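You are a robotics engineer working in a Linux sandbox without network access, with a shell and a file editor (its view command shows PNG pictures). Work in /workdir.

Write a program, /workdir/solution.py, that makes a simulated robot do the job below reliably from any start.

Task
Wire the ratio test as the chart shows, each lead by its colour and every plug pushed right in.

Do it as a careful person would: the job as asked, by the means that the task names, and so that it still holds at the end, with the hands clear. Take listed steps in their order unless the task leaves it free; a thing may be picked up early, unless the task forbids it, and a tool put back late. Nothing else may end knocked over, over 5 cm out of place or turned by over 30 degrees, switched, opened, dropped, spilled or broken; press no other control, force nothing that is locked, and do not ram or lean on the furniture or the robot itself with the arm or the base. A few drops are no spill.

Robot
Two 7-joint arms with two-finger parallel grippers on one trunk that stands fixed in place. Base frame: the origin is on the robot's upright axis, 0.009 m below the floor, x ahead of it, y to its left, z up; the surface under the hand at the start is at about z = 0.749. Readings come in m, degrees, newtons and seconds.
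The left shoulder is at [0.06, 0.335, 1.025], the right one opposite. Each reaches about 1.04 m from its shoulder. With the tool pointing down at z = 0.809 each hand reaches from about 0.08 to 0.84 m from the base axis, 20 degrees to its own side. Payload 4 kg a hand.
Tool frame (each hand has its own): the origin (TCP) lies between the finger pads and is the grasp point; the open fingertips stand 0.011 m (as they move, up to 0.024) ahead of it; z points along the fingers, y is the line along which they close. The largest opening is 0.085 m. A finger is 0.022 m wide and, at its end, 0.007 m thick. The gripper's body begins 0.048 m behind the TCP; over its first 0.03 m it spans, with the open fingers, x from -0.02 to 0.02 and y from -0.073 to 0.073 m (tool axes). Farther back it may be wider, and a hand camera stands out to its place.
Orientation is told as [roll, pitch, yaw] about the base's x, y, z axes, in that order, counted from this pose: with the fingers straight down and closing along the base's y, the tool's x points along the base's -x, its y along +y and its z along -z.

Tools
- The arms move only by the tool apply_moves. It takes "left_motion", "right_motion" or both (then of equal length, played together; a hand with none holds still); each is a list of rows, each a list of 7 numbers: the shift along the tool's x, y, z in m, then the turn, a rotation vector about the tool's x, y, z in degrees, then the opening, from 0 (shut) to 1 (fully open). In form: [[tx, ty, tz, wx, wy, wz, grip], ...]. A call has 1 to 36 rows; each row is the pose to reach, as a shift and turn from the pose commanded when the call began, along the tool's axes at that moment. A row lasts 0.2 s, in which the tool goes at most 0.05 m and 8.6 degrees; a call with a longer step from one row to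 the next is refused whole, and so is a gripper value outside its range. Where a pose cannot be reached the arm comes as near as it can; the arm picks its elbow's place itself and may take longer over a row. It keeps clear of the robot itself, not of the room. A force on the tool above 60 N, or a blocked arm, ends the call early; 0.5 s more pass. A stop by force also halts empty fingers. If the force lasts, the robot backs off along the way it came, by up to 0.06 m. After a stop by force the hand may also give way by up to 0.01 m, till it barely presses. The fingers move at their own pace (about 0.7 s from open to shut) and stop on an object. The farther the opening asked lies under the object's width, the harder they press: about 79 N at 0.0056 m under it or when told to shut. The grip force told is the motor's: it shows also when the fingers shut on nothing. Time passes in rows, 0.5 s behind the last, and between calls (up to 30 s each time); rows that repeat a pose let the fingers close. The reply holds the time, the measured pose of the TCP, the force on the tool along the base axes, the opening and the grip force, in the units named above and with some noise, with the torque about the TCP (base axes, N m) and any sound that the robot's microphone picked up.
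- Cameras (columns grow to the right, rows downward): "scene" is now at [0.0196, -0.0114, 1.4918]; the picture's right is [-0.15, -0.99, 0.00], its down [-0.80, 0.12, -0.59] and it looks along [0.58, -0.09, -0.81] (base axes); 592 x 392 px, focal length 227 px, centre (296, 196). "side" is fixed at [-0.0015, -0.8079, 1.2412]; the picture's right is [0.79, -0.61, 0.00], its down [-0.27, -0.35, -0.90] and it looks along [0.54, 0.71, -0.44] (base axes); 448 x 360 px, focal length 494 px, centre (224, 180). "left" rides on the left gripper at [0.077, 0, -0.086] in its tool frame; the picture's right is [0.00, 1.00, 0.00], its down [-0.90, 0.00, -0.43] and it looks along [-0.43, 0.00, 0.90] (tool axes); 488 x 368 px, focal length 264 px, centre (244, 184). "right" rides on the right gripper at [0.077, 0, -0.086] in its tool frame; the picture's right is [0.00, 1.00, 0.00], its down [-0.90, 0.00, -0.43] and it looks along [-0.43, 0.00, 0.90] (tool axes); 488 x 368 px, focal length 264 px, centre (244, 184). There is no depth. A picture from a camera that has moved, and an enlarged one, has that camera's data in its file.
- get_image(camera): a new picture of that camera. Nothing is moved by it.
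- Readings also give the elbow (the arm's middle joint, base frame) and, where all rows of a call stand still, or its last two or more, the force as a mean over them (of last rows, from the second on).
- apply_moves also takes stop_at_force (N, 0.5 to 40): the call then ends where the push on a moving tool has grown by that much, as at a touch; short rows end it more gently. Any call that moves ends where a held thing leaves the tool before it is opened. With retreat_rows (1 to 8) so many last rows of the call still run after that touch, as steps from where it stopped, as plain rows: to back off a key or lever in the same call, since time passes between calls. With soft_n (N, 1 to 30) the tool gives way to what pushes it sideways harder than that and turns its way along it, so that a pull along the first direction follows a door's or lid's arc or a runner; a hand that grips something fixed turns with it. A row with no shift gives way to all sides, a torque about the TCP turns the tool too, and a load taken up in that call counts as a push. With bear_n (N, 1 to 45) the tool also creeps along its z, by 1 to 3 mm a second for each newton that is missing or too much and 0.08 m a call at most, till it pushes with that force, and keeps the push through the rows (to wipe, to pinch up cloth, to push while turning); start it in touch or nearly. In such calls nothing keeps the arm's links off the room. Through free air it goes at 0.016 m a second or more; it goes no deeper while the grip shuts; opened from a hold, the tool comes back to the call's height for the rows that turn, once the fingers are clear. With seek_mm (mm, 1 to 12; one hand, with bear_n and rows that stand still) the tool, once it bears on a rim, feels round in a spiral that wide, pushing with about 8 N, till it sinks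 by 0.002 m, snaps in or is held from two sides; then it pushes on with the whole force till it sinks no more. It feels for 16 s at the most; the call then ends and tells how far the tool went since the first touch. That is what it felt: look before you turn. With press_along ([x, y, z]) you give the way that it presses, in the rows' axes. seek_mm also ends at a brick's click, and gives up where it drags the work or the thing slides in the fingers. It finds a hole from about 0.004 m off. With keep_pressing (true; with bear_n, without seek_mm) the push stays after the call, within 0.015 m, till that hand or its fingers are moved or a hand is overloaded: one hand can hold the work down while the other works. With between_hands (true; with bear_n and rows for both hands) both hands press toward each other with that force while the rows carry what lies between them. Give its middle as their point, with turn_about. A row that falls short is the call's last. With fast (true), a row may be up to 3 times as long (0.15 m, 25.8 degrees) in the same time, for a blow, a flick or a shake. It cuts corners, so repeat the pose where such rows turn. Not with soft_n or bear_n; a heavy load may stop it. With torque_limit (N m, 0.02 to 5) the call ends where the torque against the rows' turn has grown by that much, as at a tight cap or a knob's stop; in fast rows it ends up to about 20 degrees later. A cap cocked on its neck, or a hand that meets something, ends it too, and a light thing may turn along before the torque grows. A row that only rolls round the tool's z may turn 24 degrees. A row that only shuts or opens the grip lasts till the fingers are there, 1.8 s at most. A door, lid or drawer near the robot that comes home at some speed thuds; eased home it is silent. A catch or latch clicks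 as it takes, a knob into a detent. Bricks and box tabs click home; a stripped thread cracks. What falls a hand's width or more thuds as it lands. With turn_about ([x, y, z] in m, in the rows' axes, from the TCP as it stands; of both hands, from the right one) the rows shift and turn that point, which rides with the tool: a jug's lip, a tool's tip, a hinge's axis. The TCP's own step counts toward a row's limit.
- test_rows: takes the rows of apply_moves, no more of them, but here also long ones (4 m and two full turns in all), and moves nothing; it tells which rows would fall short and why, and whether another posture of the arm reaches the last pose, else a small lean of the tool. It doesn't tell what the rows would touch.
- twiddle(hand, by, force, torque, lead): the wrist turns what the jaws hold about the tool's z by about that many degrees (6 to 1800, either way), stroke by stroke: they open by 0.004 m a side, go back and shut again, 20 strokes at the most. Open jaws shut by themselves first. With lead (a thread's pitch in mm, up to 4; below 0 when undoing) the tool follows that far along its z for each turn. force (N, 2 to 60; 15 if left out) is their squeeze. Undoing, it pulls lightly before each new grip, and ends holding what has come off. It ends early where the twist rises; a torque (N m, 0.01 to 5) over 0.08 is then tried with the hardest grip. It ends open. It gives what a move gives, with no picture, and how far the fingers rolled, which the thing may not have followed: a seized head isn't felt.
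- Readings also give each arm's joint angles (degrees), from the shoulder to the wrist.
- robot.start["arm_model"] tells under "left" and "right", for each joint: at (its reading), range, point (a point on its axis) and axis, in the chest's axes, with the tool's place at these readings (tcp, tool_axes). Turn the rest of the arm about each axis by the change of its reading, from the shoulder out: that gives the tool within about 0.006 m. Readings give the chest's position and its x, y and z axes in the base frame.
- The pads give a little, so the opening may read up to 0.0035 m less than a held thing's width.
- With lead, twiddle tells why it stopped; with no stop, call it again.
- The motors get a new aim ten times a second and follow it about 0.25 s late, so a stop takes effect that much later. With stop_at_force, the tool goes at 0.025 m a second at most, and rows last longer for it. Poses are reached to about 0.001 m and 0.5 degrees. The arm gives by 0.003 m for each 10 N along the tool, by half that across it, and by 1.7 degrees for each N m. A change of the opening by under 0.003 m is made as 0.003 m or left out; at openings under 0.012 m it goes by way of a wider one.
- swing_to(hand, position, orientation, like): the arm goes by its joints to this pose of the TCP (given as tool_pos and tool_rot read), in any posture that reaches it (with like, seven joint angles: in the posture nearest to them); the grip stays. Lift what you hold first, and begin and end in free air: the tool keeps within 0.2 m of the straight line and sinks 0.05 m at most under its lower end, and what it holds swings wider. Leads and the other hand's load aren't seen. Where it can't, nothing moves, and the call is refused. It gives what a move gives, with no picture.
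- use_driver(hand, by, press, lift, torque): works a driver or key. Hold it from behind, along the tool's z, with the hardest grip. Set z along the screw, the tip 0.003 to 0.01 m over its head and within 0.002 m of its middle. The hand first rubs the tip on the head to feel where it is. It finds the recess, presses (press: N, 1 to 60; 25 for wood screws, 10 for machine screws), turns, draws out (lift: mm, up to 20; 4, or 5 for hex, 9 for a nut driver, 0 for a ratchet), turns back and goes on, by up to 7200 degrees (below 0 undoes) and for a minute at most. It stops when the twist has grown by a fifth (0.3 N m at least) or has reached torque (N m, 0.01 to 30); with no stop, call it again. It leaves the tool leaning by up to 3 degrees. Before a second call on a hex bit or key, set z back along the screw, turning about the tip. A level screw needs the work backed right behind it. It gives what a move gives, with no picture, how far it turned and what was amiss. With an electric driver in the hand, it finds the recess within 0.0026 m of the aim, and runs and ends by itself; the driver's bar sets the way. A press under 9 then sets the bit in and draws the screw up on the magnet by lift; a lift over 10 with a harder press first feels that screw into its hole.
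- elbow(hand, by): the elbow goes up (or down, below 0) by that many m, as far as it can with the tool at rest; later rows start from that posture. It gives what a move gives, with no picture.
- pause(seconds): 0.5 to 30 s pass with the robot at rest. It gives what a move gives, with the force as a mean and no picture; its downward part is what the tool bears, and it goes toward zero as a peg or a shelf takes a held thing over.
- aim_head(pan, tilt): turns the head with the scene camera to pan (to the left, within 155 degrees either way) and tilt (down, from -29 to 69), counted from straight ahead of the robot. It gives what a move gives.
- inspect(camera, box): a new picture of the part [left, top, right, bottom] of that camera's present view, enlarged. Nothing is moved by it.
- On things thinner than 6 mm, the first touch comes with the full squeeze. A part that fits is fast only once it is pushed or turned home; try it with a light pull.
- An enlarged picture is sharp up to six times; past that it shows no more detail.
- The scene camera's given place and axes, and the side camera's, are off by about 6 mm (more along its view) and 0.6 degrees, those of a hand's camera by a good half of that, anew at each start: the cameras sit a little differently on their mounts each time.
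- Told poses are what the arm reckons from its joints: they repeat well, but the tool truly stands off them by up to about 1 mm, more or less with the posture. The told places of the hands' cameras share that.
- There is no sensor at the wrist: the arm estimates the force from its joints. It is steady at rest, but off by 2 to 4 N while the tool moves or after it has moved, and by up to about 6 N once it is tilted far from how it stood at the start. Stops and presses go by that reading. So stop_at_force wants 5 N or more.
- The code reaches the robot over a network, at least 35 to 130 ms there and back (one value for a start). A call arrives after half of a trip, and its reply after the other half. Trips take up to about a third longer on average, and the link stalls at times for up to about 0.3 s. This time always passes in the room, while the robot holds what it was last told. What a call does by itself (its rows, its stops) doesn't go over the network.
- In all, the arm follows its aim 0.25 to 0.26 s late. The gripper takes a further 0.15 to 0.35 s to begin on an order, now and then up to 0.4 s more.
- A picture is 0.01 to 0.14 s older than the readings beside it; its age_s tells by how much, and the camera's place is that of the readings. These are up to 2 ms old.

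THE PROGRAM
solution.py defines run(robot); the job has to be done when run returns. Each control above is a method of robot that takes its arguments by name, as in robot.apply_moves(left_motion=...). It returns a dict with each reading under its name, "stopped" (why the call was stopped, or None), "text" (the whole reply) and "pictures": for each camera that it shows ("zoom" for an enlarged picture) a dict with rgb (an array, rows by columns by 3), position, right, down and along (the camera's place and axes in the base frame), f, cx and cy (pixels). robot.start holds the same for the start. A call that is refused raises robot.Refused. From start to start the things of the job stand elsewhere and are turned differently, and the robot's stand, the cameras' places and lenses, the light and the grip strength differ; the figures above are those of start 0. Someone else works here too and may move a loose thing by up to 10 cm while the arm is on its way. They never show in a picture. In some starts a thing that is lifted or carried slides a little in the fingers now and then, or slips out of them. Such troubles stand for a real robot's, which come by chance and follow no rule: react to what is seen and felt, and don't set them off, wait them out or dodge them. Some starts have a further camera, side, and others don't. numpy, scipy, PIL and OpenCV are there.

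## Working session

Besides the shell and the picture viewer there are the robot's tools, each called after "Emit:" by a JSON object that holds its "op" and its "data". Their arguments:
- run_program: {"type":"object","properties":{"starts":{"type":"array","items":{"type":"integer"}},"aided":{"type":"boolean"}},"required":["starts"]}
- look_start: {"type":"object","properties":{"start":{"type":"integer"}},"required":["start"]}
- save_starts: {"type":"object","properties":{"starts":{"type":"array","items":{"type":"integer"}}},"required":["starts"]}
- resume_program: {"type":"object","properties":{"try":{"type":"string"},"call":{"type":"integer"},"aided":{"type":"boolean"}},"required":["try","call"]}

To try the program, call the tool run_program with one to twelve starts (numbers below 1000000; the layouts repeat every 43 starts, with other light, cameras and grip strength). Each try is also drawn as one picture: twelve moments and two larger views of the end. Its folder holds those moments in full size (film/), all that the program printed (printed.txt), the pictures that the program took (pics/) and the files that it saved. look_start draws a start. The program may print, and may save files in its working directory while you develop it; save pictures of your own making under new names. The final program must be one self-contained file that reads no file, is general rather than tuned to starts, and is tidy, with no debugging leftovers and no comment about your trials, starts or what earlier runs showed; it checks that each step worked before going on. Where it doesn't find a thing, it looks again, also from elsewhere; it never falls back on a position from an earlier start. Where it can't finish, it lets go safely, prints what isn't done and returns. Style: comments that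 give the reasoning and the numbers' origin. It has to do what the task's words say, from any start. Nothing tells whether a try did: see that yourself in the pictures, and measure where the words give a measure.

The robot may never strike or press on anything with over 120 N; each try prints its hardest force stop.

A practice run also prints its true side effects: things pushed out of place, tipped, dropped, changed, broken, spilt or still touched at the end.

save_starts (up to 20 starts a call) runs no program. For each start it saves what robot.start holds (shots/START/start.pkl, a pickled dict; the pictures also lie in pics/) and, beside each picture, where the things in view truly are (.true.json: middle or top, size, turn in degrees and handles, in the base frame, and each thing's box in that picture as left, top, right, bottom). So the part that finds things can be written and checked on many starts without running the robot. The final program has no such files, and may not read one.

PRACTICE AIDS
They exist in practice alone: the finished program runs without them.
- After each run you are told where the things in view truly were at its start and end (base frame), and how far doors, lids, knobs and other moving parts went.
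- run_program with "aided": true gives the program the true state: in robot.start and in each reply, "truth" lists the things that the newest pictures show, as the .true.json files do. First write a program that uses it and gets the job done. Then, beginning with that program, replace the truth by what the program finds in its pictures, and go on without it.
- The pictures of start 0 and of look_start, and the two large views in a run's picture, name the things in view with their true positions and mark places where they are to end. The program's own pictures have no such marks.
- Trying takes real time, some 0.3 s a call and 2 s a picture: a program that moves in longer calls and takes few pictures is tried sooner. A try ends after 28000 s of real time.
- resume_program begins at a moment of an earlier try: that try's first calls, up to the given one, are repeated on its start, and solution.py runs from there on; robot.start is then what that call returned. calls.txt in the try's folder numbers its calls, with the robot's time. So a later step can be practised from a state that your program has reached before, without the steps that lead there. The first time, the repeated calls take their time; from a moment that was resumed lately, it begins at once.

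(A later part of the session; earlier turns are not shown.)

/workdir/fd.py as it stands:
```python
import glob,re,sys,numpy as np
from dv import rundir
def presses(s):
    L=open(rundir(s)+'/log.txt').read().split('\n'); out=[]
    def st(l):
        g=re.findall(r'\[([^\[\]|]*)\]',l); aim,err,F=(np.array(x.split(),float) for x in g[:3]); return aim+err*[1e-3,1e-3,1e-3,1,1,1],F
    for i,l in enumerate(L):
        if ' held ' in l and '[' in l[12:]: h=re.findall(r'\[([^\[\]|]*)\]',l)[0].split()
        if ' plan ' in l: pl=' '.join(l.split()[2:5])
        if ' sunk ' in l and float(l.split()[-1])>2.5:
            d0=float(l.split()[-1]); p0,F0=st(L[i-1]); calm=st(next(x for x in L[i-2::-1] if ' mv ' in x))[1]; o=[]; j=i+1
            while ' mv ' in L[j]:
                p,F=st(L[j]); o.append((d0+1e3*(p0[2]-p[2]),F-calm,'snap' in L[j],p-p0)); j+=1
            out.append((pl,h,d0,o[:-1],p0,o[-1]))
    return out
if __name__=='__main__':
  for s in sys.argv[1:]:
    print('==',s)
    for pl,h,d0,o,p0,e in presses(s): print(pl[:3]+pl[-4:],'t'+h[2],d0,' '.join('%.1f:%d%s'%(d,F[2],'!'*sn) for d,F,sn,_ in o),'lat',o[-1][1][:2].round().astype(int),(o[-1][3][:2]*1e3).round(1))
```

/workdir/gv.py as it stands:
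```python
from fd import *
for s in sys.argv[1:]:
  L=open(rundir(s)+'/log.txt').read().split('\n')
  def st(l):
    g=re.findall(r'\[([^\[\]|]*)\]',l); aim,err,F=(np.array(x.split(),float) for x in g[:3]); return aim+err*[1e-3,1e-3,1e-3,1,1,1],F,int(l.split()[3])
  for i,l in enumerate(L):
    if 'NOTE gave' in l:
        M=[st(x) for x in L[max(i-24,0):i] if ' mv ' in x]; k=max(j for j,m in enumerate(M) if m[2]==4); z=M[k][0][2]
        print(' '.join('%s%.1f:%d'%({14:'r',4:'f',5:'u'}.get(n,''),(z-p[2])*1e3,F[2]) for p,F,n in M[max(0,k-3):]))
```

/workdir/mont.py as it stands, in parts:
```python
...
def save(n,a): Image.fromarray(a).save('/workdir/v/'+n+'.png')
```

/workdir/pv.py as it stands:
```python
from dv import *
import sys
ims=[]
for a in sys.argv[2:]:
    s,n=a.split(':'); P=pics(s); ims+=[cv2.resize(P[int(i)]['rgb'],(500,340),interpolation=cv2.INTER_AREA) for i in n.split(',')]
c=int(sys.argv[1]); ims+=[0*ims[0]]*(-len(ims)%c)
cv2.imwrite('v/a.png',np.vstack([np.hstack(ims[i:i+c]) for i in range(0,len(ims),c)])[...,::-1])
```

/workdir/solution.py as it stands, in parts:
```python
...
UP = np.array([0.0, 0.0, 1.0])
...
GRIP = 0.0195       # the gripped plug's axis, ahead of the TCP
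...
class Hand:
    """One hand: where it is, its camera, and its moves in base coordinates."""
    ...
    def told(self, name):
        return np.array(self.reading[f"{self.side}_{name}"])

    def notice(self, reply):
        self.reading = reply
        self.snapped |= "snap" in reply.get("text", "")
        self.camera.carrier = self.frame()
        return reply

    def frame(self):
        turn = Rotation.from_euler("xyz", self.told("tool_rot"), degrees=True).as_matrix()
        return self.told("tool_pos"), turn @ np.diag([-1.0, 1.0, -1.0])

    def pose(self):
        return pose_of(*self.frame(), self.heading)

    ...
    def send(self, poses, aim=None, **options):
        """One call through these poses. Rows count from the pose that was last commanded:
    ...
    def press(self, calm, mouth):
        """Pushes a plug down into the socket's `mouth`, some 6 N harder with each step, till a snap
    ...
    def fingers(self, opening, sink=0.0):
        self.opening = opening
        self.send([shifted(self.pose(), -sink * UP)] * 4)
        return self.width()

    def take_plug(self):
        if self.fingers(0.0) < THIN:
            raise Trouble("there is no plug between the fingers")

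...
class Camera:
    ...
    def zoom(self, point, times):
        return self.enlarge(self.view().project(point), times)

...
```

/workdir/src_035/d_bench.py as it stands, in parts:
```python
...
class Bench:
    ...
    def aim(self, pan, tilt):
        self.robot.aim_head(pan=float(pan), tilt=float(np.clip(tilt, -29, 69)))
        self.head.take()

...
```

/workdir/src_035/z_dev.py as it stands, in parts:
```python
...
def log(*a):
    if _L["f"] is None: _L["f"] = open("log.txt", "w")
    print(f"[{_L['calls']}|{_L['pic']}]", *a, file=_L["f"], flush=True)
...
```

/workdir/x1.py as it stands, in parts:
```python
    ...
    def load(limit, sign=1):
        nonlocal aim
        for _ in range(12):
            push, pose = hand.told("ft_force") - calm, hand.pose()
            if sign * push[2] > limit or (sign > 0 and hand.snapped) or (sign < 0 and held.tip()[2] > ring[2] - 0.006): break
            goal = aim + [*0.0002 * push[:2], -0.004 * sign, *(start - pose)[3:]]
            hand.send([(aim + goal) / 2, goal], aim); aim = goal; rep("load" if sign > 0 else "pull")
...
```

View /workdir/v/a.png

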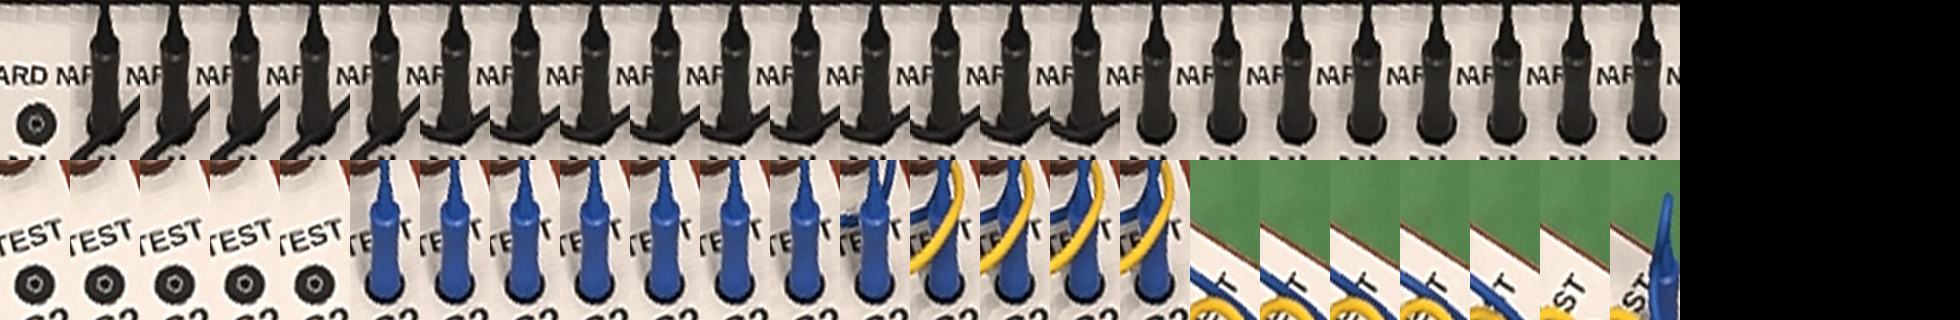

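```bash
cd /workdir && python3 - <<'E'
import json,glob
f=glob.glob('shots/0/**/*scene.true.json',recursive=True)[0]; t=json.load(open(f)); t=t if isinstance(t,list) else t.get('things',t); print([x for x in t if 'plug' in str(x)][0])
E
sed -n '/^class Held/,$p' src/e_grip.py; sed -n '/^def find_ring/,/^$/p' src/*.py; grep -n "^[A-Z_, ]* = " src/b_leads.py src/e_grip.py src/c_arm.py | cut -c1-170; awk -F'[][|]' '$2>=926 && $2<=945' runs/035_start43/log.txt | grep -v MARK | sed 's/  */ /g; s/\[ */[/g' | cut -c1-125
```

```text
{'name': 'red plug', 'centre': [0.541, 0.013, 0.755], 'size': [0.012, 0.012, 0.056], 'yaw': -31.0, 'tilt': 90, 'foot_top_z': [0.748, 0.761], 'box': [264, 197, 277, 203]}
class Held:
    """How a plug sits in the fingers. The pads keep it in the tool's x-z plane, where it can
    slide along itself, lie deeper or shallower, and turn."""

    def __init__(self, hand, scale, slide, depth, turn=0.0):
        self.hand, self.scale = hand, scale
        self.state, self.aside = np.array([slide, depth, turn]), 0.0

    def local(self, along, across=0.0, state=None):
        """A point of the plug from the TCP in tool axes; `across` counts away from the hand."""
        slide, depth, turn = self.state if state is None else state
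        angle = np.radians(turn - PICK_TILT)
        axis, normal = np.array([-np.cos(angle), 0, np.sin(angle)]), np.array([np.sin(angle), 0, np.cos(angle)])
        return [0, self.aside, GRIP] + (along * self.scale + slide) * axis + (across * self.scale + depth) * normal

    def tip(self):
        tcp, axes = self.hand.frame()
        return tcp + axes @ self.local(TIP)

    def upright(self, tip, heading):
        """The hand's pose that has the plug point straight down with its tip there."""
        pose = pose_at([0, 0, 0], heading, 90 + PICK_TILT - np.clip(self.state[2], -6, 18))
        tcp, axes = tool_frame(pose)
        return shifted(pose, tip - tcp - axes @ self.local(TIP))

    def assume_tipped(self):
        """The body hides the pin of a plug that was picked with its tail held up by the cord.
        That takes a turn of about 16 degrees, and its tip lay on the mat then."""
        if self.state[2] == 0:
            self.state += [0, PLUG_RADIUS - PIN_RADIUS - TIP * np.sin(np.radians(16)), 16]

    def measure(self, picture, touch):
        """Updates the plug's place from a close picture; tells whether the pin shows in it. The
        length of pin that shows gives the turn, and then the tip's row the slide. `touch` is the
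        hand's frame when the tip last stood on a panel, and that panel's height; it adds the depth."""
        seen = find_pin(picture, self.tip())
        tcp, axes = self.hand.frame()
        size = length(self.tip() - picture.position) / picture.f

        def misses(state):
            def row(along, across):
                return picture.project(tcp + axes @ self.local(along, across, state))[1]
            out = list((state - self.state) / [0.0015, 0.0008, 5.0])
            if seen is not None:
                out += [(row(TIP - 0.0005, -0.0013) - seen[0][1]) * size / 0.0001,
                        (row(SHOULDER, -PLUG_RADIUS) - seen[1]) * size / 0.0003]
            if touch is not None:
                tcp_then, axes_then, panel = touch
                out.append(((tcp_then + axes_then @ self.local(TIP, 0, state))[2] - panel) / 0.0001)
            return out
        self.state = optimize.least_squares(misses, self.state, x_scale=[0.001, 0.001, 1]).x
        if seen is not None:
            self.aside += (seen[0][0] - picture.project(self.tip())[0]) * size
        log("   held", (self.state * [1e3, 1e3, 1]).round(1), round(self.aside * 1e3, 1), np.round(misses(self.state)[3:], 1))  #LOG
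        if self.hand.width() < THIN or np.any(np.abs(self.state) > [0.009, 0.011, 28]):
            raise Trouble("the plug has slid too far in the fingers")
        return seen is not None
def find_ring(picture, near, scale, is_red):
    """The bright metal ring of a red or a black socket within 7 mm of `near`, or None."""
    sheet = Sheet(near, 0, 0.026, 0.026, 0.0002)
    red, green, _ = cv2.split(np.log(sheet.draw(picture, cv2.GaussianBlur(picture.rgb, (0, 0), 1))[0] + 15))
    redness = np.median(ring_means(red - green, sheet.cell, 0.004, 0.006, 12), axis=0)
    hole, ring, rim = (ring_means(green, sheet.cell, a * scale, b * scale, 12)
                       for a, b in ((0.0015, 0.0021), (0.0025, 0.003), (0.0035, 0.0045)))
    score = np.sort(ring - np.maximum(hole, rim), axis=0)[2:8].mean(axis=0)
    score[(np.linalg.norm(sheet.points() - near, axis=-1) > 0.007) | ((redness > 0.35) != is_red)] = 0
    log("   ring", score.max().round(2))  #LOG
    if score.max() < 0.15:
        return None
    return sheet.point(ndimage.center_of_mass(np.clip(score - 0.7 * score.max(), 0, None)))

src/b_leads.py:3:COLOURS = ("red", "black", "yellow", "blue", "white")
src/b_leads.py:4:RED, BLACK, YELLOW, BLUE, WHITE, MAT, UNSEEN = range(7)
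src/b_leads.py:7:TIP, SHOULDER, TAIL, NECK = 0.034, 0.018, -0.011, -0.022
src/b_leads.py:8:PIN_RADIUS, PLUG_RADIUS, CORD_RADIUS = 0.002, 0.0062, 0.0023
src/e_grip.py:6:PICK_TILT = -15.0
src/e_grip.py:7:FIRM = 0.0035  # least bite with which a plug keeps its place under a hard push
src/e_grip.py:8:FETCH_OPENING = 0.03  # for a plug that hangs up to 45 degrees askew between the pads
src/c_arm.py:3:FULL_OPENING = 0.085
src/c_arm.py:4:EMPTY = 0.0019      # shut on nothing the opening reads 1.6 mm, on a cord 2.1 mm or more
src/c_arm.py:5:THIN = 0.008        # on a plug it reads 11 to 13 mm
src/c_arm.py:6:FINGERTIP = 0.0232  # ahead of the TCP, with the fingers nearly shut
src/c_arm.py:7:PAD = 0.011         # half a finger's width
src/c_arm.py:8:GRIP = 0.0195       # the gripped plug's axis, ahead of the TCP
src/c_arm.py:9:CAMERA_PLACE, CAMERA_AXIS = np.array([0.077, 0, -0.086]), np.array([-0.43, 0, 0.9])  # tool axes
src/c_arm.py:10:EASY = 0.7          # the strain up to which an arm has room left for a step's small corrections
src/c_arm.py:11:DOWN = np.diag([1.0, -1.0, -1.0])
[926|126] mv l 28 [0.57 -0.449 0.864 -56.779 74.701 0. ] err [-48.7 14.1 -1.4 -0.3 -0.3 -0.2] F [-0.7 3.1 -1. ] 0.012 [69 66 
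[927|126] mv l 4 [0.521 -0.435 0.898 -57.078 74.401 -0.161] err [-0.1 1.5 -4.3 0. -0.4 -0.1] F [-0.1 3.8 -3.9] 0.012 [69 63 1
[928|126] mv l 6 [0.546 -0.442 0.882 -56.779 74.701 0. ] err [-2.6 -0.5 3.1 -0.1 0.1 -0.1] F [-5.4 5.9 -1.1] 0.012 [67 66 17 
[929|127] pin 0.32 248 154 237.5 171 70
[929|127] held [-5.3 -0. -16.5] -1.1 [-0.3 1.9]
[929|127] ring 0.03
[929|127] NOTE -ring
[930|127] mv l 6 [0.538 -0.432 0.862 -56.779 81. 0. ] err [-0.6 -6. 19. 0.3 0.6 0.2] F [-1.8 0.6 2.2] 0.0116 [68 69 18 75 -4 
[931|127] mv l 18 [0.435 -0.388 0.81 -56.779 30. 0. ] err [8. 2.9 3.3 0.1 0.3 0.3] F [5.7 6.1 1.8] 0.0116 [64 60 3 56 2 34 -8
[931|127] TROUBLE the left hand didn't get where it should
[932|127] mv l 4 [0.443 -0.385 0.814 -56.649 30.3 0.259] err [2. -0.4 4.4 -0. 0.5 0.1] F [-0.2 0.4 -1.2] 0.0208 [64 59 3 57 2
[933|127] mv l 3 [0.445 -0.385 0.878 -56.695 30.801 0.344] err [-7.4 -2.5 -10.8 -0.1 -1.1 -0.3] F [-1.7 1. -1.3] 0.0208 [65 5
[934|127] swing l [0.44 -0.39 0.99 -57.39 35.56 -7.59] [58 48 -4 53 -3 43 -3] off 1.0 F [-0.4 0.1 -1.2] 0.0204 1299.3
[935|127] swing l [0.44 -0.38 1.01 -58. 36.49 -8.72] [56 46 -6 54 -3 44 -3] off 0.0 F [0. 0.6 -1.1] 0.0204 1300.3
[936|127] swing l [0.44 -0.25 1.02 -54.78 25.25 -10.43] [47 36 -9 64 -5 55 1] off 1.0 F [0.3 1.1 -0.7] 0.0204 1301.6
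[937|127] swing l [0.44 -0.15 1.02 -51.41 17.53 -10.88] [39 30 -11 72 -7 62 4] off 1.0 F [-0.7 0.9 -2.3] 0.0204 1302.7
[938|127] swing l [0.43 -0.05 1.02 -46.27 10.29 -10.93] [31 25 -12 78 -7 68 7] off 1.0 F [-0.8 0.4 -0.6] 0.0204 1304.0
[939|127] swing l [0.43 0.05 1.03 -39.63 4.38 -10.87] [21 20 -12 84 -8 74 9] off 0.0 F [-1. 1.2 -1.1] 0.0204 1305.1
[940|127] swing l [0.42 0.15 1.03 -30.8 0. -10.1 ] [10 15 -10 89 -7 78 12] off 0.0 F [-1.3 1.1 -1.3] 0.0204 1306.3
[941|127] swing l [0.42 0.25 1.04 -19.84 -2.33 -8.79] [-1 12 -8 92 -6 80 15] off 0.0 F [0. 1.3 -1.4] 0.0204 1307.6
[942|127] swing l [0.41 0.35 1.04 -8.13 -2.22 -6.99] [-13 10 -5 94 -5 81 18] off 3.0 F [-2.5 1.3 -0.4] 0.0204 1308.9
[943|127] swing l [0.41 0.45 1.04 3.65 0.6 -4.8 ] [-25 9 -2 94 -4 78 20] off 1.0 F [-1.4 0.7 -1.8] 0.0204 1310.1
[944|127] swing l [0.4 0.55 1.05 13.93 5.6 -1.69] [-36 10 0 92 -4 74 23] off 1.0 F [-0.4 0.9 -1.5] 0.0204 1311.4
[945|127] swing l [0.4 0.62 1.05 20.18 10.3 -0.1 ] [-43 12 1 90 -4 69 25] off 2.0 F [0.2 1.2 -2. ] 0.0204 1312.4
```

```bash
cd /workdir && sed -n '/^def find_pin/,/^class/p' src/e_grip.py src/b_leads.py | head -50; python3 build.py && cat >> solution.py <<'E'
def _run(robot):
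    pics = {}
    for c in ("scene", "left", "right"): pics.update(robot.get_image(camera=c)["pictures"])
    robot.start = {**robot.start, **robot.pause(seconds=0.5), "pictures": pics}
    h = Hand(robot, "right"); h.opening = 0
    def shot():
        tcp, ax = h.frame(); h.camera.zoom(tcp + GRIP * ax[:, 2] - 0.008 * UP, 3.5)
    shot(); h.fingers(0.02); shot(); h.notice(robot.pause(seconds=20)); shot()
    mouth = np.array([0.652, -0.056, 0.815])
    for k in range(3):
        calm = h.told("ft_force"); h.snapped = True; h.firm = 28; h.take_plug(); z = h.pose()[2]; h.press(calm, mouth); print("gave", round((z - h.pose()[2]) * 1e3, 1)); h.fingers(0.02)
    h.take_plug(); p = h.pose(); F = h.told("ft_force")
    for k in range(5):
        h.send([p + [0, 0, 0.001 * k, 6 * np.sin(j * np.pi / 2), 0, 0] for j in range(1, 9)], p + [0, 0, 0.001 * max(k - 1, 0), 0, 0, 0]); print(k, round((h.pose()[2] - p[2]) * 1e3, 1), h.told("ft_force") - F)
    shot()
E
```

```text
def find_pin(picture, expected):
    """The gold pin in an enlarged picture of the held plug, where it points straight down:
    the pixel of its tip, and the row where the plug's body begins to hide it."""
    red, green, blue = np.moveaxis(cv2.GaussianBlur(np.float32(picture.rgb), (0, 0), 1.2) + 1, -1, 0)
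    # Green over blue, free of cast and shade: about 0.3 on the pin, under 0.1 on its mirror image
    # in the panel, none on the print, the discs or the fingers.
    blue *= np.median(green / blue)
    gold = np.clip(((green - blue) / (green + blue + 40) - 0.05) / 0.13, 0, 1)
    gold *= np.clip((green / red - 0.35) / 0.15, 0, 1)  # not a red plug
    gold = ndimage.grey_closing(gold, (1, 21))  # down its middle the pin mirrors the socket's disc
    half = round(PIN_RADIUS * picture.f / length(expected - picture.position))
    core, side = cv2.blur(gold, (2 * half - 7, 1)), cv2.blur(gold, (7, 1))
    left, right = np.roll(side, half + 6, axis=1), np.roll(side, -half - 6, axis=1)
    # The tip is where a bar that is no wider than the pin ends; a yellow plug or cord is wider.
    bar = cv2.blur(core - 0.35 * (left + right) - 0.3 * np.maximum(left, right), (1, half))
    ending = np.roll(bar, half // 2, axis=0) - 0.5 * np.roll(cv2.blur(core, (1, 5)), -4, axis=0)
    u, v = picture.project(expected).round().astype(int)
    window = np.zeros(gold.shape, bool)
    window[max(v - 8 * half, 2 * half):v + 8 * half, max(u - half, 0):u + half] = True
    row, column = np.unravel_index((ending * window).argmax(), gold.shape)
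    if ending[row, column] < 0.3:
        return None
    on = (core - np.minimum(left, right))[:, column] > 0.4 * core[row - half // 2, column]
    runs = ndimage.label(ndimage.binary_closing(on, np.ones(5)))[0]
    rows = np.flatnonzero(on & (runs == runs[row - half // 2]))
    if not half / 2 < len(rows) < 7 * half:
        return None
    end = gold[rows[-1] - half:rows[-1], column - half - 4:column + half + 5].mean(axis=0)
    middle = column + np.average(np.arange(-half - 4, half + 5), weights=end)
    log("   pin", round(float(ending[row, column]), 2), int(u), int(v), round(middle, 1), rows[-1], rows[0])  #LOG
    mark(picture, [(middle, rows[-1]), (middle, rows[0])])  #LOG
    return np.array([middle, rows[-1] + 0.5]), rows[0] - 0.5


def find_ring(picture, near, scale, is_red):
    """The bright metal ring of a red or a black socket within 7 mm of `near`, or None."""
    sheet = Sheet(near, 0, 0.026, 0.026, 0.0002)
    red, green, _ = cv2.split(np.log(sheet.draw(picture, cv2.GaussianBlur(picture.rgb, (0, 0), 1))[0] + 15))
    redness = np.median(ring_means(red - green, sheet.cell, 0.004, 0.006, 12), axis=0)
    hole, ring, rim = (ring_means(green, sheet.cell, a * scale, b * scale, 12)
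                       for a, b in ((0.0015, 0.0021), (0.0025, 0.003), (0.0035, 0.0045)))
    score = np.sort(ring - np.maximum(hole, rim), axis=0)[2:8].mean(axis=0)
    score[(np.linalg.norm(sheet.points() - near, axis=-1) > 0.007) | ((redness > 0.35) != is_red)] = 0
    log("   ring", score.max().round(2))  #LOG
    if score.max() < 0.15:
        return None
    return sheet.point(ndimage.center_of_mass(np.clip(score - 0.7 * score.max(), 0, None)))


class Held:
2010 lines
```

Emit:
{"op": "resume_program", "data": {"try": "035_start43", "call": 131}}

```text
start 43: the program ran to its end; ended at 248 s after 40 calls; force stops 0; side effects: ww black lead b is still touched; picture: runs/036_start43/film.png
truly, at the start (base frame, m): red lead middle [0.46, -0.194, 0.752]; red plug middle [0.543, 0.014, 0.755], turned 150.0 degrees; red plug middle [0.398, -0.41, 0.755], turned -19.0 degrees; black lead middle [0.417, -0.045, 0.751]; black plug middle [0.528, 0.144, 0.755], turned -27.0 degrees; black plug middle [0.369, -0.253, 0.755], turned -165.0 degrees; yellow lead middle [0.533, -0.073, 0.752]; yellow plug middle [0.651, 0.135, 0.755], turned 162.0 degrees; yellow plug middle [0.469, -0.302, 0.755], turned -3.0 degrees; blue lead middle [0.466, -0.111, 0.76]; blue plug middle [0.542, 0.097, 0.754], turned 161.0 degrees; blue plug middle [0.398, -0.324, 0.754], turned -16.0 degrees; white lead middle [0.524, -0.127, 0.751]; white plug middle [0.57, 0.058, 0.755], turned 2.0 degrees; white plug middle [0.483, -0.326, 0.755], turned 169.0 degrees; burden box middle [0.627, -0.276, 0.782], turned -94.0 degrees
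truly, at the end (base frame, m): red lead middle [0.46, -0.194, 0.752]; red plug middle [0.543, 0.014, 0.755], turned 150.0 degrees; red plug middle [0.398, -0.41, 0.755], turned -19.0 degrees; black lead middle [0.621, -0.024, 0.824]; black plug middle [0.523, 0.132, 0.754], turned -170.0 degrees; black plug middle [0.652, -0.056, 0.835], turned 155.0 degrees; yellow lead middle [0.533, -0.073, 0.752]; yellow plug middle [0.651, 0.135, 0.755], turned 162.0 degrees; yellow plug middle [0.469, -0.302, 0.755], turned -3.0 degrees; blue lead middle [0.466, -0.11, 0.759]; blue plug middle [0.543, 0.098, 0.754], turned 161.0 degrees; blue plug middle [0.398, -0.324, 0.754], turned -16.0 degrees; white lead middle [0.524, -0.127, 0.751]; white plug middle [0.57, 0.058, 0.755], turned 2.0 degrees; white plug middle [0.483, -0.326, 0.755], turned 169.0 degrees; comparator middle [0.678, -0.088, 0.784], turned -96.0 degrees
gave 0.9
gave 0.9
gave 0.1
0 0.5 [0.9 0.  2. ]
1 2.1 [4.6 0.6 1.5]
2 2.5 [ 2.7 -0.6  1.5]
3 3.1 [3.3 0.2 0.6]
4 4.4 [ 2.8 -0.2  0.8]
```

```bash
cd /workdir && python3 pv.py 4 036_start43:4,5,6,7; python3 gv.py 036_start43; grep " mv " runs/036_start43/log.txt | sed 's/  */ /g; s/\[ */[/g' | python3 -c "
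import sys,re
for l in sys.stdin:
    g=re.findall(r'\[([^\[\]|]*)\]',l); a,e,F=([float(v) for v in x.split()] for x in g[:3]); print('%s:%.1f:%d'%(l.split()[3],a[2]*1e3+e[2]-800,F[2]),end=' ')"
```

```text
4:33.3:2 4:34.0:2 2:33.5:8 2:33.1:14 2:31.8:19 2:32.3:26 2:31.8:31 5:32.8:3 4:32.4:2 4:32.1:2 2:32.5:8 2:31.1:14 2:31.3:18 2:30.6:23 2:30.9:31 5:31.7:4 4:30.1:1 4:30.3:2 2:30.5:9 2:30.7:15 2:30.0:20 2:30.3:26 2:29.8:31 5:30.6:4 4:30.5:2 4:30.1:2 8:30.5:4 8:32.1:3 8:32.5:3 8:33.1:2 8:34.4:3 
```

View /workdir/v/a.png

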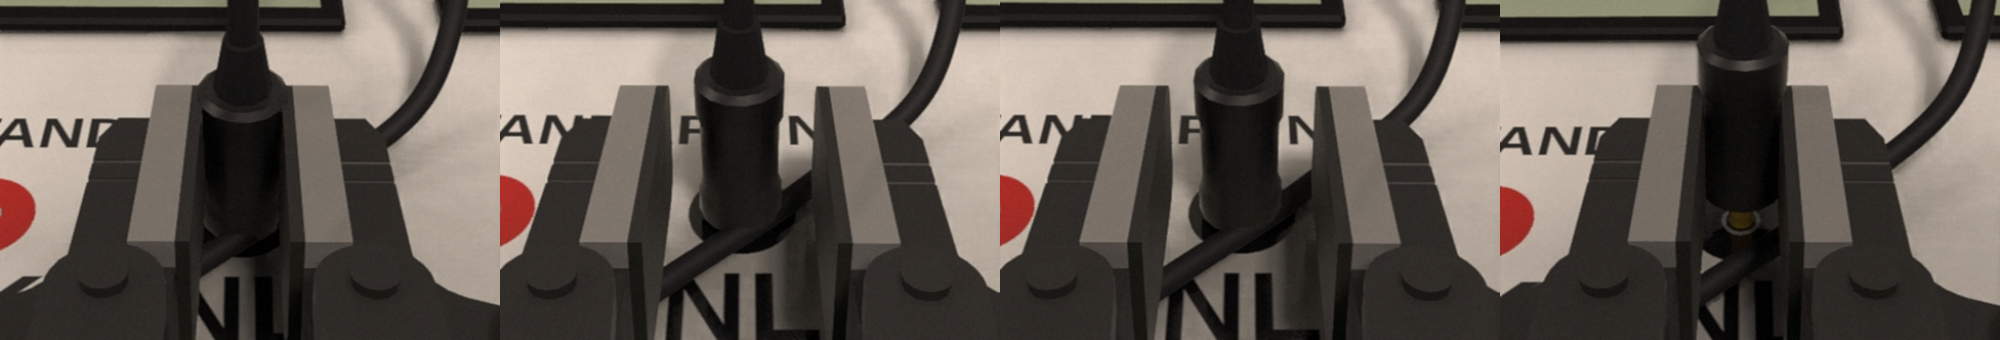

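```bash
cd /workdir && cat > t27.py <<'E'
import re,glob,numpy as np
R=[]
def st(l):
    g=re.findall(r'\[([^\[\]|]*)\]',l); aim,err,F=(np.array(x.split(),float) for x in g[:3]); return aim[2]*1e3+err[2],F[2],int(l.split()[3])
for f in sorted(glob.glob('runs/03[45]_*/log.txt')):
    L=open(f).read().split('\n')
    for i,l in enumerate(L):
        if re.search(r'home \S+ True',l):
            M=[st(x) for x in L[i-3:i] if ' mv ' in x]; g=[float(x.split()[-1]) for x in L[i:i+16] if 'gave' in x]
            if M[-1][2]==5 and g: R.append((f[5:-8],round(M[-1][0]-M[-2][0],1),g[0]))
r=np.array([x[1] for x in R]); print(np.percentile(r,[1,10,50,90,99]).round(1)); print(*['%s(%.1f %.1f)'%(a[1:3]+':'+a[9:],b,c) for a,b,c in R if b>1.7 or c>0.35])
E
python3 t27.py
```

```text
[-0.8 -0.5  0.   0.6  1. ]
34:52(0.4 2.1) 34:52(-0.7 0.4) 34:54(0.6 1.3) 34:56(-0.8 0.4) 34:58(0.2 0.4) 35:43(1.0 0.6) 35:43(0.6 0.4) 35:51(-0.1 0.7) 35:57(-0.2 0.4) 35:62(-0.5 0.7) 35:63(0.6 0.4) 35:63(0.5 0.5) 35:65(1.6 1.1) 35:65(-0.1 1.6)
```

```bash
cd /workdir && cat > t28.py <<'E'
import re,glob,collections
C=collections.defaultdict(lambda:[0,0,0,0,0]); W={'red':(0,2),'black':(1,3),'yellow':(4,8),'blue':(7,9),'white':(5,6)}
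for f in sorted(glob.glob('runs/02[0589]_*/log.txt')+glob.glob('runs/03[45]_*/log.txt')):
    seated=set()
    for part in re.split(r'\] +plan ',open(f).read())[1:]:
        c,n,h=part.split()[:3]
        if n=='None' or h[0]=='P' or ' held ' not in part and 'caught' not in part: continue
        n=int(n); over=''.join(k[:3] for k,(a,b) in W.items() if a<n<b and a in seated and b in seated)
        for key in ((str(n),over),('first' if not set(W[c])&seated else 'second','H' if h[0]=='H' else '')):
            s=C[key]; s[0]+=1; s[1]+='-ring' in part; s[2]+='sweep' in part; s[3]+='caught' in part or 'TROUBLE' in part; s[4]+=any(float(g)>0.35 for g in re.findall(r'gave (\S+)',part))
        if re.search(r'home \S+ True',part): seated.add(n)
print('n ring sweep trouble gave'); [print(*k,C[k],end='; ') for k in sorted(C)]
E
python3 t28.py
```

```text
n ring sweep trouble gave
0  [53, 0, 1, 4, 2]; 1  [15, 0, 0, 0, 1]; 1 red [35, 0, 0, 0, 0]; 2  [44, 0, 0, 4, 0]; 2 bla [12, 0, 1, 0, 0]; 3  [50, 6, 3, 1, 1]; 4  [53, 2, 3, 1, 0]; 5  [38, 1, 0, 0, 3]; 5 yel [13, 0, 1, 0, 1]; 6  [38, 1, 2, 0, 0]; 6 yel [16, 0, 2, 0, 0]; 7  [29, 1, 1, 0, 0]; 7 yel [22, 6, 4, 0, 2]; 8  [24, 1, 2, 1, 0]; 8 blu [28, 1, 1, 2, 0]; 9  [51, 1, 1, 2, 4]; first  [182, 12, 9, 0, 4]; first H [77, 5, 6, 5, 4]; second  [262, 3, 7, 10, 6]; 
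```

```bash
cd /workdir && sed -n 281,330p src/f_job.py; sed -n '/^def bench_top/,/^def /p' src/b_leads.py; ls runs/035_start63/d0[78]*; python3 - <<'E'
from t5 import *
P=pics('035_start63'); a=cv2.imread('runs/035_start63/d079_map.png')[...,::-1]; b=P[80]['rgb']; c=cv2.imread(sorted(glob.glob('runs/035_start63/film/*'))[5])[...,::-1]
ims=[cv2.resize(x,None,fx=368/x.shape[0],fy=368/x.shape[0],interpolation=cv2.INTER_AREA) for x in (a,b,c)]; save('a',np.hstack(ims))
E
```

```text
        hand.go(shifted(down, 0.017 * UP))
        if not hand.feel(0.033, 8, step=0.003):
            raise Trouble("the fingers didn't find the mat")
        log("   touch", round((hand.pose()[2] - down[2]) * 1e3, 1))  #LOG
        # Bearing down a little, the fingers follow the mat, or slip off a cord, as they shut.
        width = hand.fingers(0.0, sink=0.002)
        log("   touch", round((hand.pose()[2] - down[2]) * 1e3, 1), width)  #LOG
        if width < (THIN if piece.is_plug else EMPTY):
            raise Trouble("the fingers shut on nothing")
        return seen, grip._replace(pose=hand.pose())

    def rake(self, plan):
        """Sets the shut fingers down behind the piece and draws them 9 cm away from the box. They
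        may come to stand on the piece, so they feel down again once they have rolled off it."""
        hand, pose = plan.hand, plan.step.grip.pose
        way = level(heading_of(-tool_frame(pose)[1][:, 2]))
        self.approach(plan)
        hand.fingers(0.0)
        hand.go(shifted(pose, 0.07 * UP + 0.04 * way), step=0.015)
        hand.creep(shifted(pose, 0.02 * UP))
        for distance in (0.012, 0.078):
            if not hand.feel(0.033, 6, step=0.003) or hand.pose()[2] > pose[2] + 0.014:
                raise Trouble("the fingers didn't find the mat")
            log("   NOTE rake", round((hand.pose()[2] - pose[2]) * 1e3, 1))  #LOG
            hand.go(shifted(hand.pose(), distance * way), step=0.005, stop_at_force=10)
        hand.go(shifted(hand.pose(), 0.03 * UP - 0.008 * way), step=0.01)

    def fetch(self, plan):
        """Takes a lead's end that hangs down a box and lays it on the mat."""
        hand, pose = plan.hand, plan.step.grip.pose
        before = self.approach(plan)
        hand.fingers(FETCH_OPENING)
        hand.send(list(between([before, pose], 0.004, 8)), stop_at_force=7)
        spy("comb", hand)  #LOG
        if hand.fingers(0.0) < EMPTY:
            raise Trouble("the fingers shut on nothing")
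        hand.creep(0.75 * pose + 0.25 * before)
        self.lay_down(plan, plan.step.piece, pose)

    def cramped(self, places):
        """What speaks against a plug lying at these places: the bench's edge or a box near by."""
        bench = self.bench
        edge = bench.sheet.sample(distances(bench.top, bench.sheet), places)
        boxes = np.linalg.norm((places[:, None] - bench.obstacles())[..., :2], axis=-1).min(axis=1)
        return (30 * short(0.035, edge) + 4 * short(0.06, edge) + 30 * short(0.06, boxes) + 4 * short(0.09, boxes)
                + 30 * short(0.05, (bench.middle - places) @ level(bench.heading)))

    def overstretch(self, piece, places, reach):
        """How far these places lie beyond what the piece's lead allows, if it is plugged in."""
        return sum((short(np.linalg.norm((places - anchor)[:, :2], axis=1), max(reach, length((piece.place - anchor)[:2])))
def bench_top(labels, sheet):
    """The cells that lie on the bench: within the outline of the largest patch of mat. Its front
    edge is straight; what bulges out there is floor that looks green beside an overhanging pin."""
    mat = cv2.morphologyEx(np.uint8(labels == MAT), cv2.MORPH_OPEN, disc(0.015, sheet))
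    patches, count = ndimage.label(cv2.morphologyEx(mat, cv2.MORPH_CLOSE, disc(0.021, sheet)))  # across the leads
    if count == 0:
        raise Trouble("the bench mat isn't in view")
    rows = np.arange(sheet.shape[0])[:, None]
    mat = patches == 1 + np.bincount(patches.ravel())[1:].argmax()
    mat = np.uint8(mat & (rows <= ndimage.median_filter((mat * rows).max(axis=0), round(0.25 / sheet.cell))))
    hull = cv2.fillConvexPoly(np.zeros_like(mat), cv2.convexHull(cv2.findNonZero(mat)), 1)
    return cv2.erode(hull, disc(0.007, sheet)) > 0


def heights_of(labels, sheet):
runs/035_start63/d072_map.png
runs/035_start63/d073_near.png
runs/035_start63/d079_map.png
runs/035_start63/d080_near.png
runs/035_start63/d084_map.png
runs/035_start63/d085_near.png
runs/035_start63/d089_map.png
```

View /workdir/v/a.png

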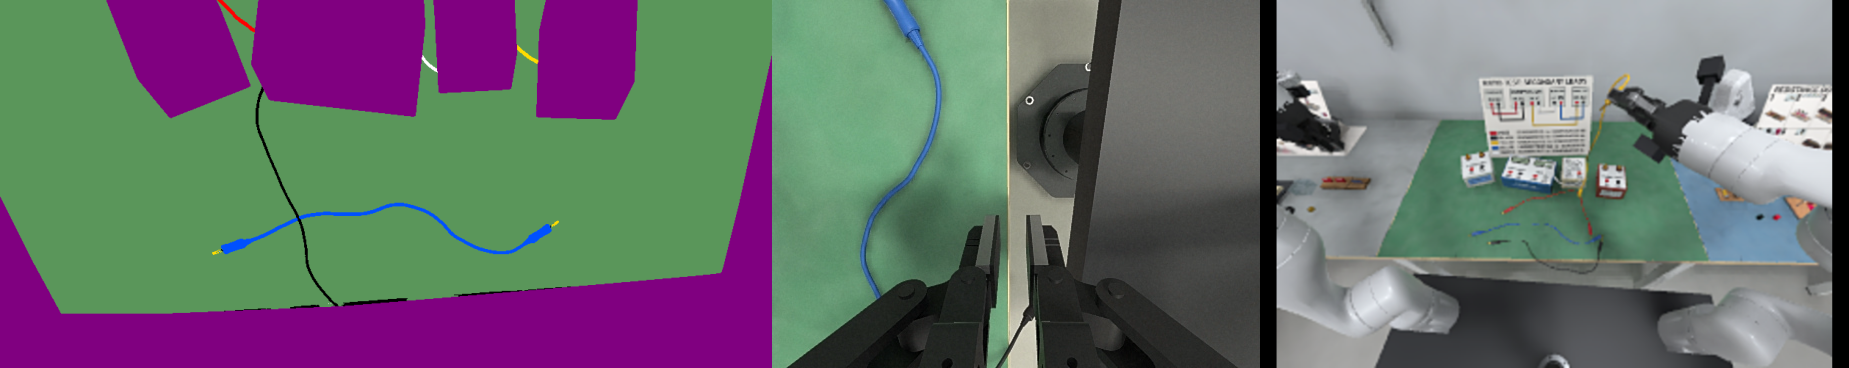

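```bash
cd /workdir && sed -n 330,422p src/f_job.py; python3 sm.py 035_start57:9:17 | cut -c1-120; python3 - <<'E'
from t5 import *
ims=[cv2.imread('runs/035_start57/d%03d_map.png'%k)[...,::-1] for k in (94,99,109,119)]
h,w=ims[0].shape[:2]; save('a',np.hstack([cv2.resize(x[:,w//5:w*3//4],None,fx=0.5,fy=0.5,interpolation=cv2.INTER_AREA) for x in ims]))
E
```

```text
        return sum((short(np.linalg.norm((places - anchor)[:, :2], axis=1), max(reach, length((piece.place - anchor)[:2])))
                    for anchor in self.anchors(piece.colour)), np.zeros(len(places)))

    def pulls(self, piece, pose, stuck):
        """Poses to carry the piece to, the best first, so that its lead's `stuck` end trails
        at least 8 cm and into the open."""
        places = Sheet(piece.place, 0, 0.4, 0.4, 0.01).points().reshape(-1, 3)
        cord = length(piece.place - stuck) + 0.01
        trail = short(np.linalg.norm(places - stuck, axis=1), cord)
        lands = stuck + (places - stuck) * (trail / (trail + cord))[:, None]
        costs = (np.linalg.norm(places - piece.place, axis=1) + 0.3 * self.cramped(lands) + 8 * short(0.08, trail)
                 + 0.5 * self.cramped(places) + 5 * self.overstretch(piece, places, TETHER - cord))
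        return [shifted(pose, places[k] - piece.place) for k in np.argsort(costs)[:120:3]]

    def room(self, own):
        """For each cell of the bench's map, how far the bare mat reaches round it, the cells `own` aside."""
        return distances(heights_of(np.where(own, MAT, self.bench.map), self.bench.sheet) == 0, self.bench.sheet)

    def awkward(self, places, number):
        """How far these places lie outside the easy reach of the hands that serve this socket:
        with the fingers down, that is 0.34 to 0.58 m from the shoulder."""
        spans = [np.linalg.norm((places - hand.arm.points[0])[:, :2], axis=1) for hand in self.takers(number)]
        return np.min([short(span, 0.58) + short(0.34, span) for span in spans], axis=0)

    def clear_places(self, plug, pose, number):
        """Poses in which to let go of the plug, the best first: with bare mat round it, and
        where a hand can take it again the right way for this socket."""
        bench, sheet, obstacles = self.bench, self.bench.sheet, self.bench.obstacles()
        room = self.room((bench.map == plug.colour) & (np.linalg.norm(sheet.points() - plug.place, axis=-1) < 0.1))
        places = Sheet(plug.place, 0, 0.4, 0.7, 0.015).points().reshape(-1, 3)
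        shifts = places - plug.place
        moves = np.linalg.norm(shifts, axis=1)
        base = (moves + 2 * short(0.02, moves) + self.cramped(places) + 30 * self.overstretch(plug, places, TETHER)
                + 8 * self.awkward(places, number) + 12 * short(0.026, sheet.sample(room, places))
                + short(0, shifts @ level(plug.heading)))  # a cord that is pushed springs back
        options = []
        for turn in range(-90, 91, 30):
            pin = level(plug.heading + turn)
            camera = np.linalg.norm((places[:, None] - 0.1 * pin - obstacles)[..., :2], axis=-1).min(axis=1)
            costs = (base + 6 * short(0.012, sheet.sample(room, places + TIP * pin))
                     + 6 * short(0.065, camera) + abs(turn) / 800)
            options += [(costs[k], k, turn) for k in np.argsort(costs)[:10]]
        for _, k, turn in sorted(options):
            if self.in_reach(pose_at(places[k], plug.heading + turn + 180, PICK_TILT), self.takers(number)):
                yield pose + [*shifts[k], turn, 0, 0]

    def hoist(self, plan, pose):
        """The way that lifts a lead till it hangs free (the leads hang 0.33 to 0.43 m from the
        hand), and lets it down on top of the others: steeply till its free plug has landed to one
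        side of the socket, then aslant, so that the cord is laid out. The cord's arch will draw
        that plug a few centimetres toward the socket."""
        bench, number, colour = self.bench, plan.step.number, plan.step.piece.colour
        socket, ahead = bench.socket(number), level(bench.heading)
        places = np.array([socket + reach * level(bench.heading + 180 + side * turn)
                           for reach in (0.23, TETHER) for side in (1, -1) for turn in (30, 40, 50, 60)])
        span = np.linalg.norm((places - plan.hand.arm.points[0])[:, :2], axis=1)
        costs = (self.cramped(places) + self.cramped(0.8 * places + 0.2 * socket) + 20 * short(span, 0.78)
                 + 4 * self.awkward(places, sum(WIRING[colour]) - number)
                 + 6 * short(0.04, bench.sheet.sample(self.room(bench.map == colour), places)))
        landing, front = pose_at(places[costs.argmin()], 0, 0), self.in_front(plan.over)
        middle = pose_at(bench.middle - 0.17 * ahead, 0, 0)
        log("   NOTE hoist", landing[:2].round(2))  #LOG
        return [self.raised((pose + 2 * middle) / 3, 0.52),
                *(self.raised(landing + part * (front - landing), height)
                  for part, height in ((-0.15, 0.44), (0.1, 0.31), (0.85, 0.11)))]

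    def lay_down(self, plan, piece, pose):
        """Carries the piece to a better place, or as far as its lead lets it, and lets go there."""
        hand, stuck = plan.hand, plan.step.stuck
        height = max(0.04, hand.pose()[2] - self.bench.z)
        start = self.raised(hand.pose(), height)
        places = self.clear_places(piece, pose, plan.step.number) if stuck is None else self.pulls(piece, pose, stuck)
        place = next((p for p in places if hand.arm.strain(hand.joints(), [start, p])[0] < 0.9), pose)
        log("   NOTE lay", (place - pose)[[0, 1, 3]].round(2))  #LOG
        hand.go(start, step=0.015)
        try:
            hand.go(self.raised(place, height), self.raised(place, 0.03), step=0.01, stop_at_force=9)
        except Trouble:
            log("   NOTE taut")  #LOG
            hand.go(0.85 * hand.pose() + 0.15 * start)
        hand.feel(hand.pose()[2] - self.bench.z, 5, step=0.004)
        hand.fingers(0.024)

    # ---- plugging in

    def sight_socket(self, held, number, heading, touch=None):
        """From 2 cm up, where one close picture shows both the pin and the socket under it.
        Returns the socket's place, or None, and whether the pin shows."""
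        hand, socket = held.hand, self.bench.socket(number)
        hand.creep(held.upright(socket + 0.02 * UP + 0.004 * level(heading), heading))
        picture = hand.camera.zoom(held.tip() - 0.004 * hand.frame()[1][:, 0], 5.5)
        shows = held.measure(picture, touch)
        ring = find_ring(picture, socket, self.bench.scale, SOCKET_IS_RED[number])
== 035_start57 20
9 588|87 red 0 Hl 8.0 [0.4 0.36] [283 -15 0.] 53 n[1 1] 1 0.82 t-0.5/12 hoist [0.34 0.55] h[0,2,-4] @0.7 h[1,2,-4] sunk 
10 664|94 black 1 r -17.8 [0.31 0.24] [125 0 0.] 45 n[0 2] 1 0.66 t-0.2/112 lay [ 0. -0.04 -30. ]
11 695|99 black 1 r -15.8 [0.31 0.2] [127 0 0.] 45 n[0 2] 0 0.7 t-0.0/112 lay [ 0. -0.02 -30. ]
12 725|104 black 1 r -13.8 [0.31 0.18] [127 0 0.] 45 n[0 1] 0 0.66 t-0.0/112 lay [ -0.02 -0.01 -30. ]
13 756|109 black 1 r -11.8 [0.29 0.16] [138 0 0.] 45 n[-0 1] -1 0.73 t-0.0/112 lay [ 0.02 -0.02 -30. ]
14 785|114 black 1 r -9.8 [0.3 0.14] [133 0 0.] 45 n[1 1] 0 0.69 t-0.1/112 lay [ 0.02 0.01 -30. ]
15 815|119 black 1 r -7.8 [0.32 0.16] [126 0 0.] 45 n[0 1] 1 0.65 t-0.1/112 lay [0.02 0.01 0. ]
16 846|124 black 1 l -10.0 [0.33 0.17] [306 -15 0.] 45 n[1 1] 1 0.73 t-0.6/12 h[1,1,-5] @-0.1 h[1,2,-4] sunk 10.1 home 1
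```

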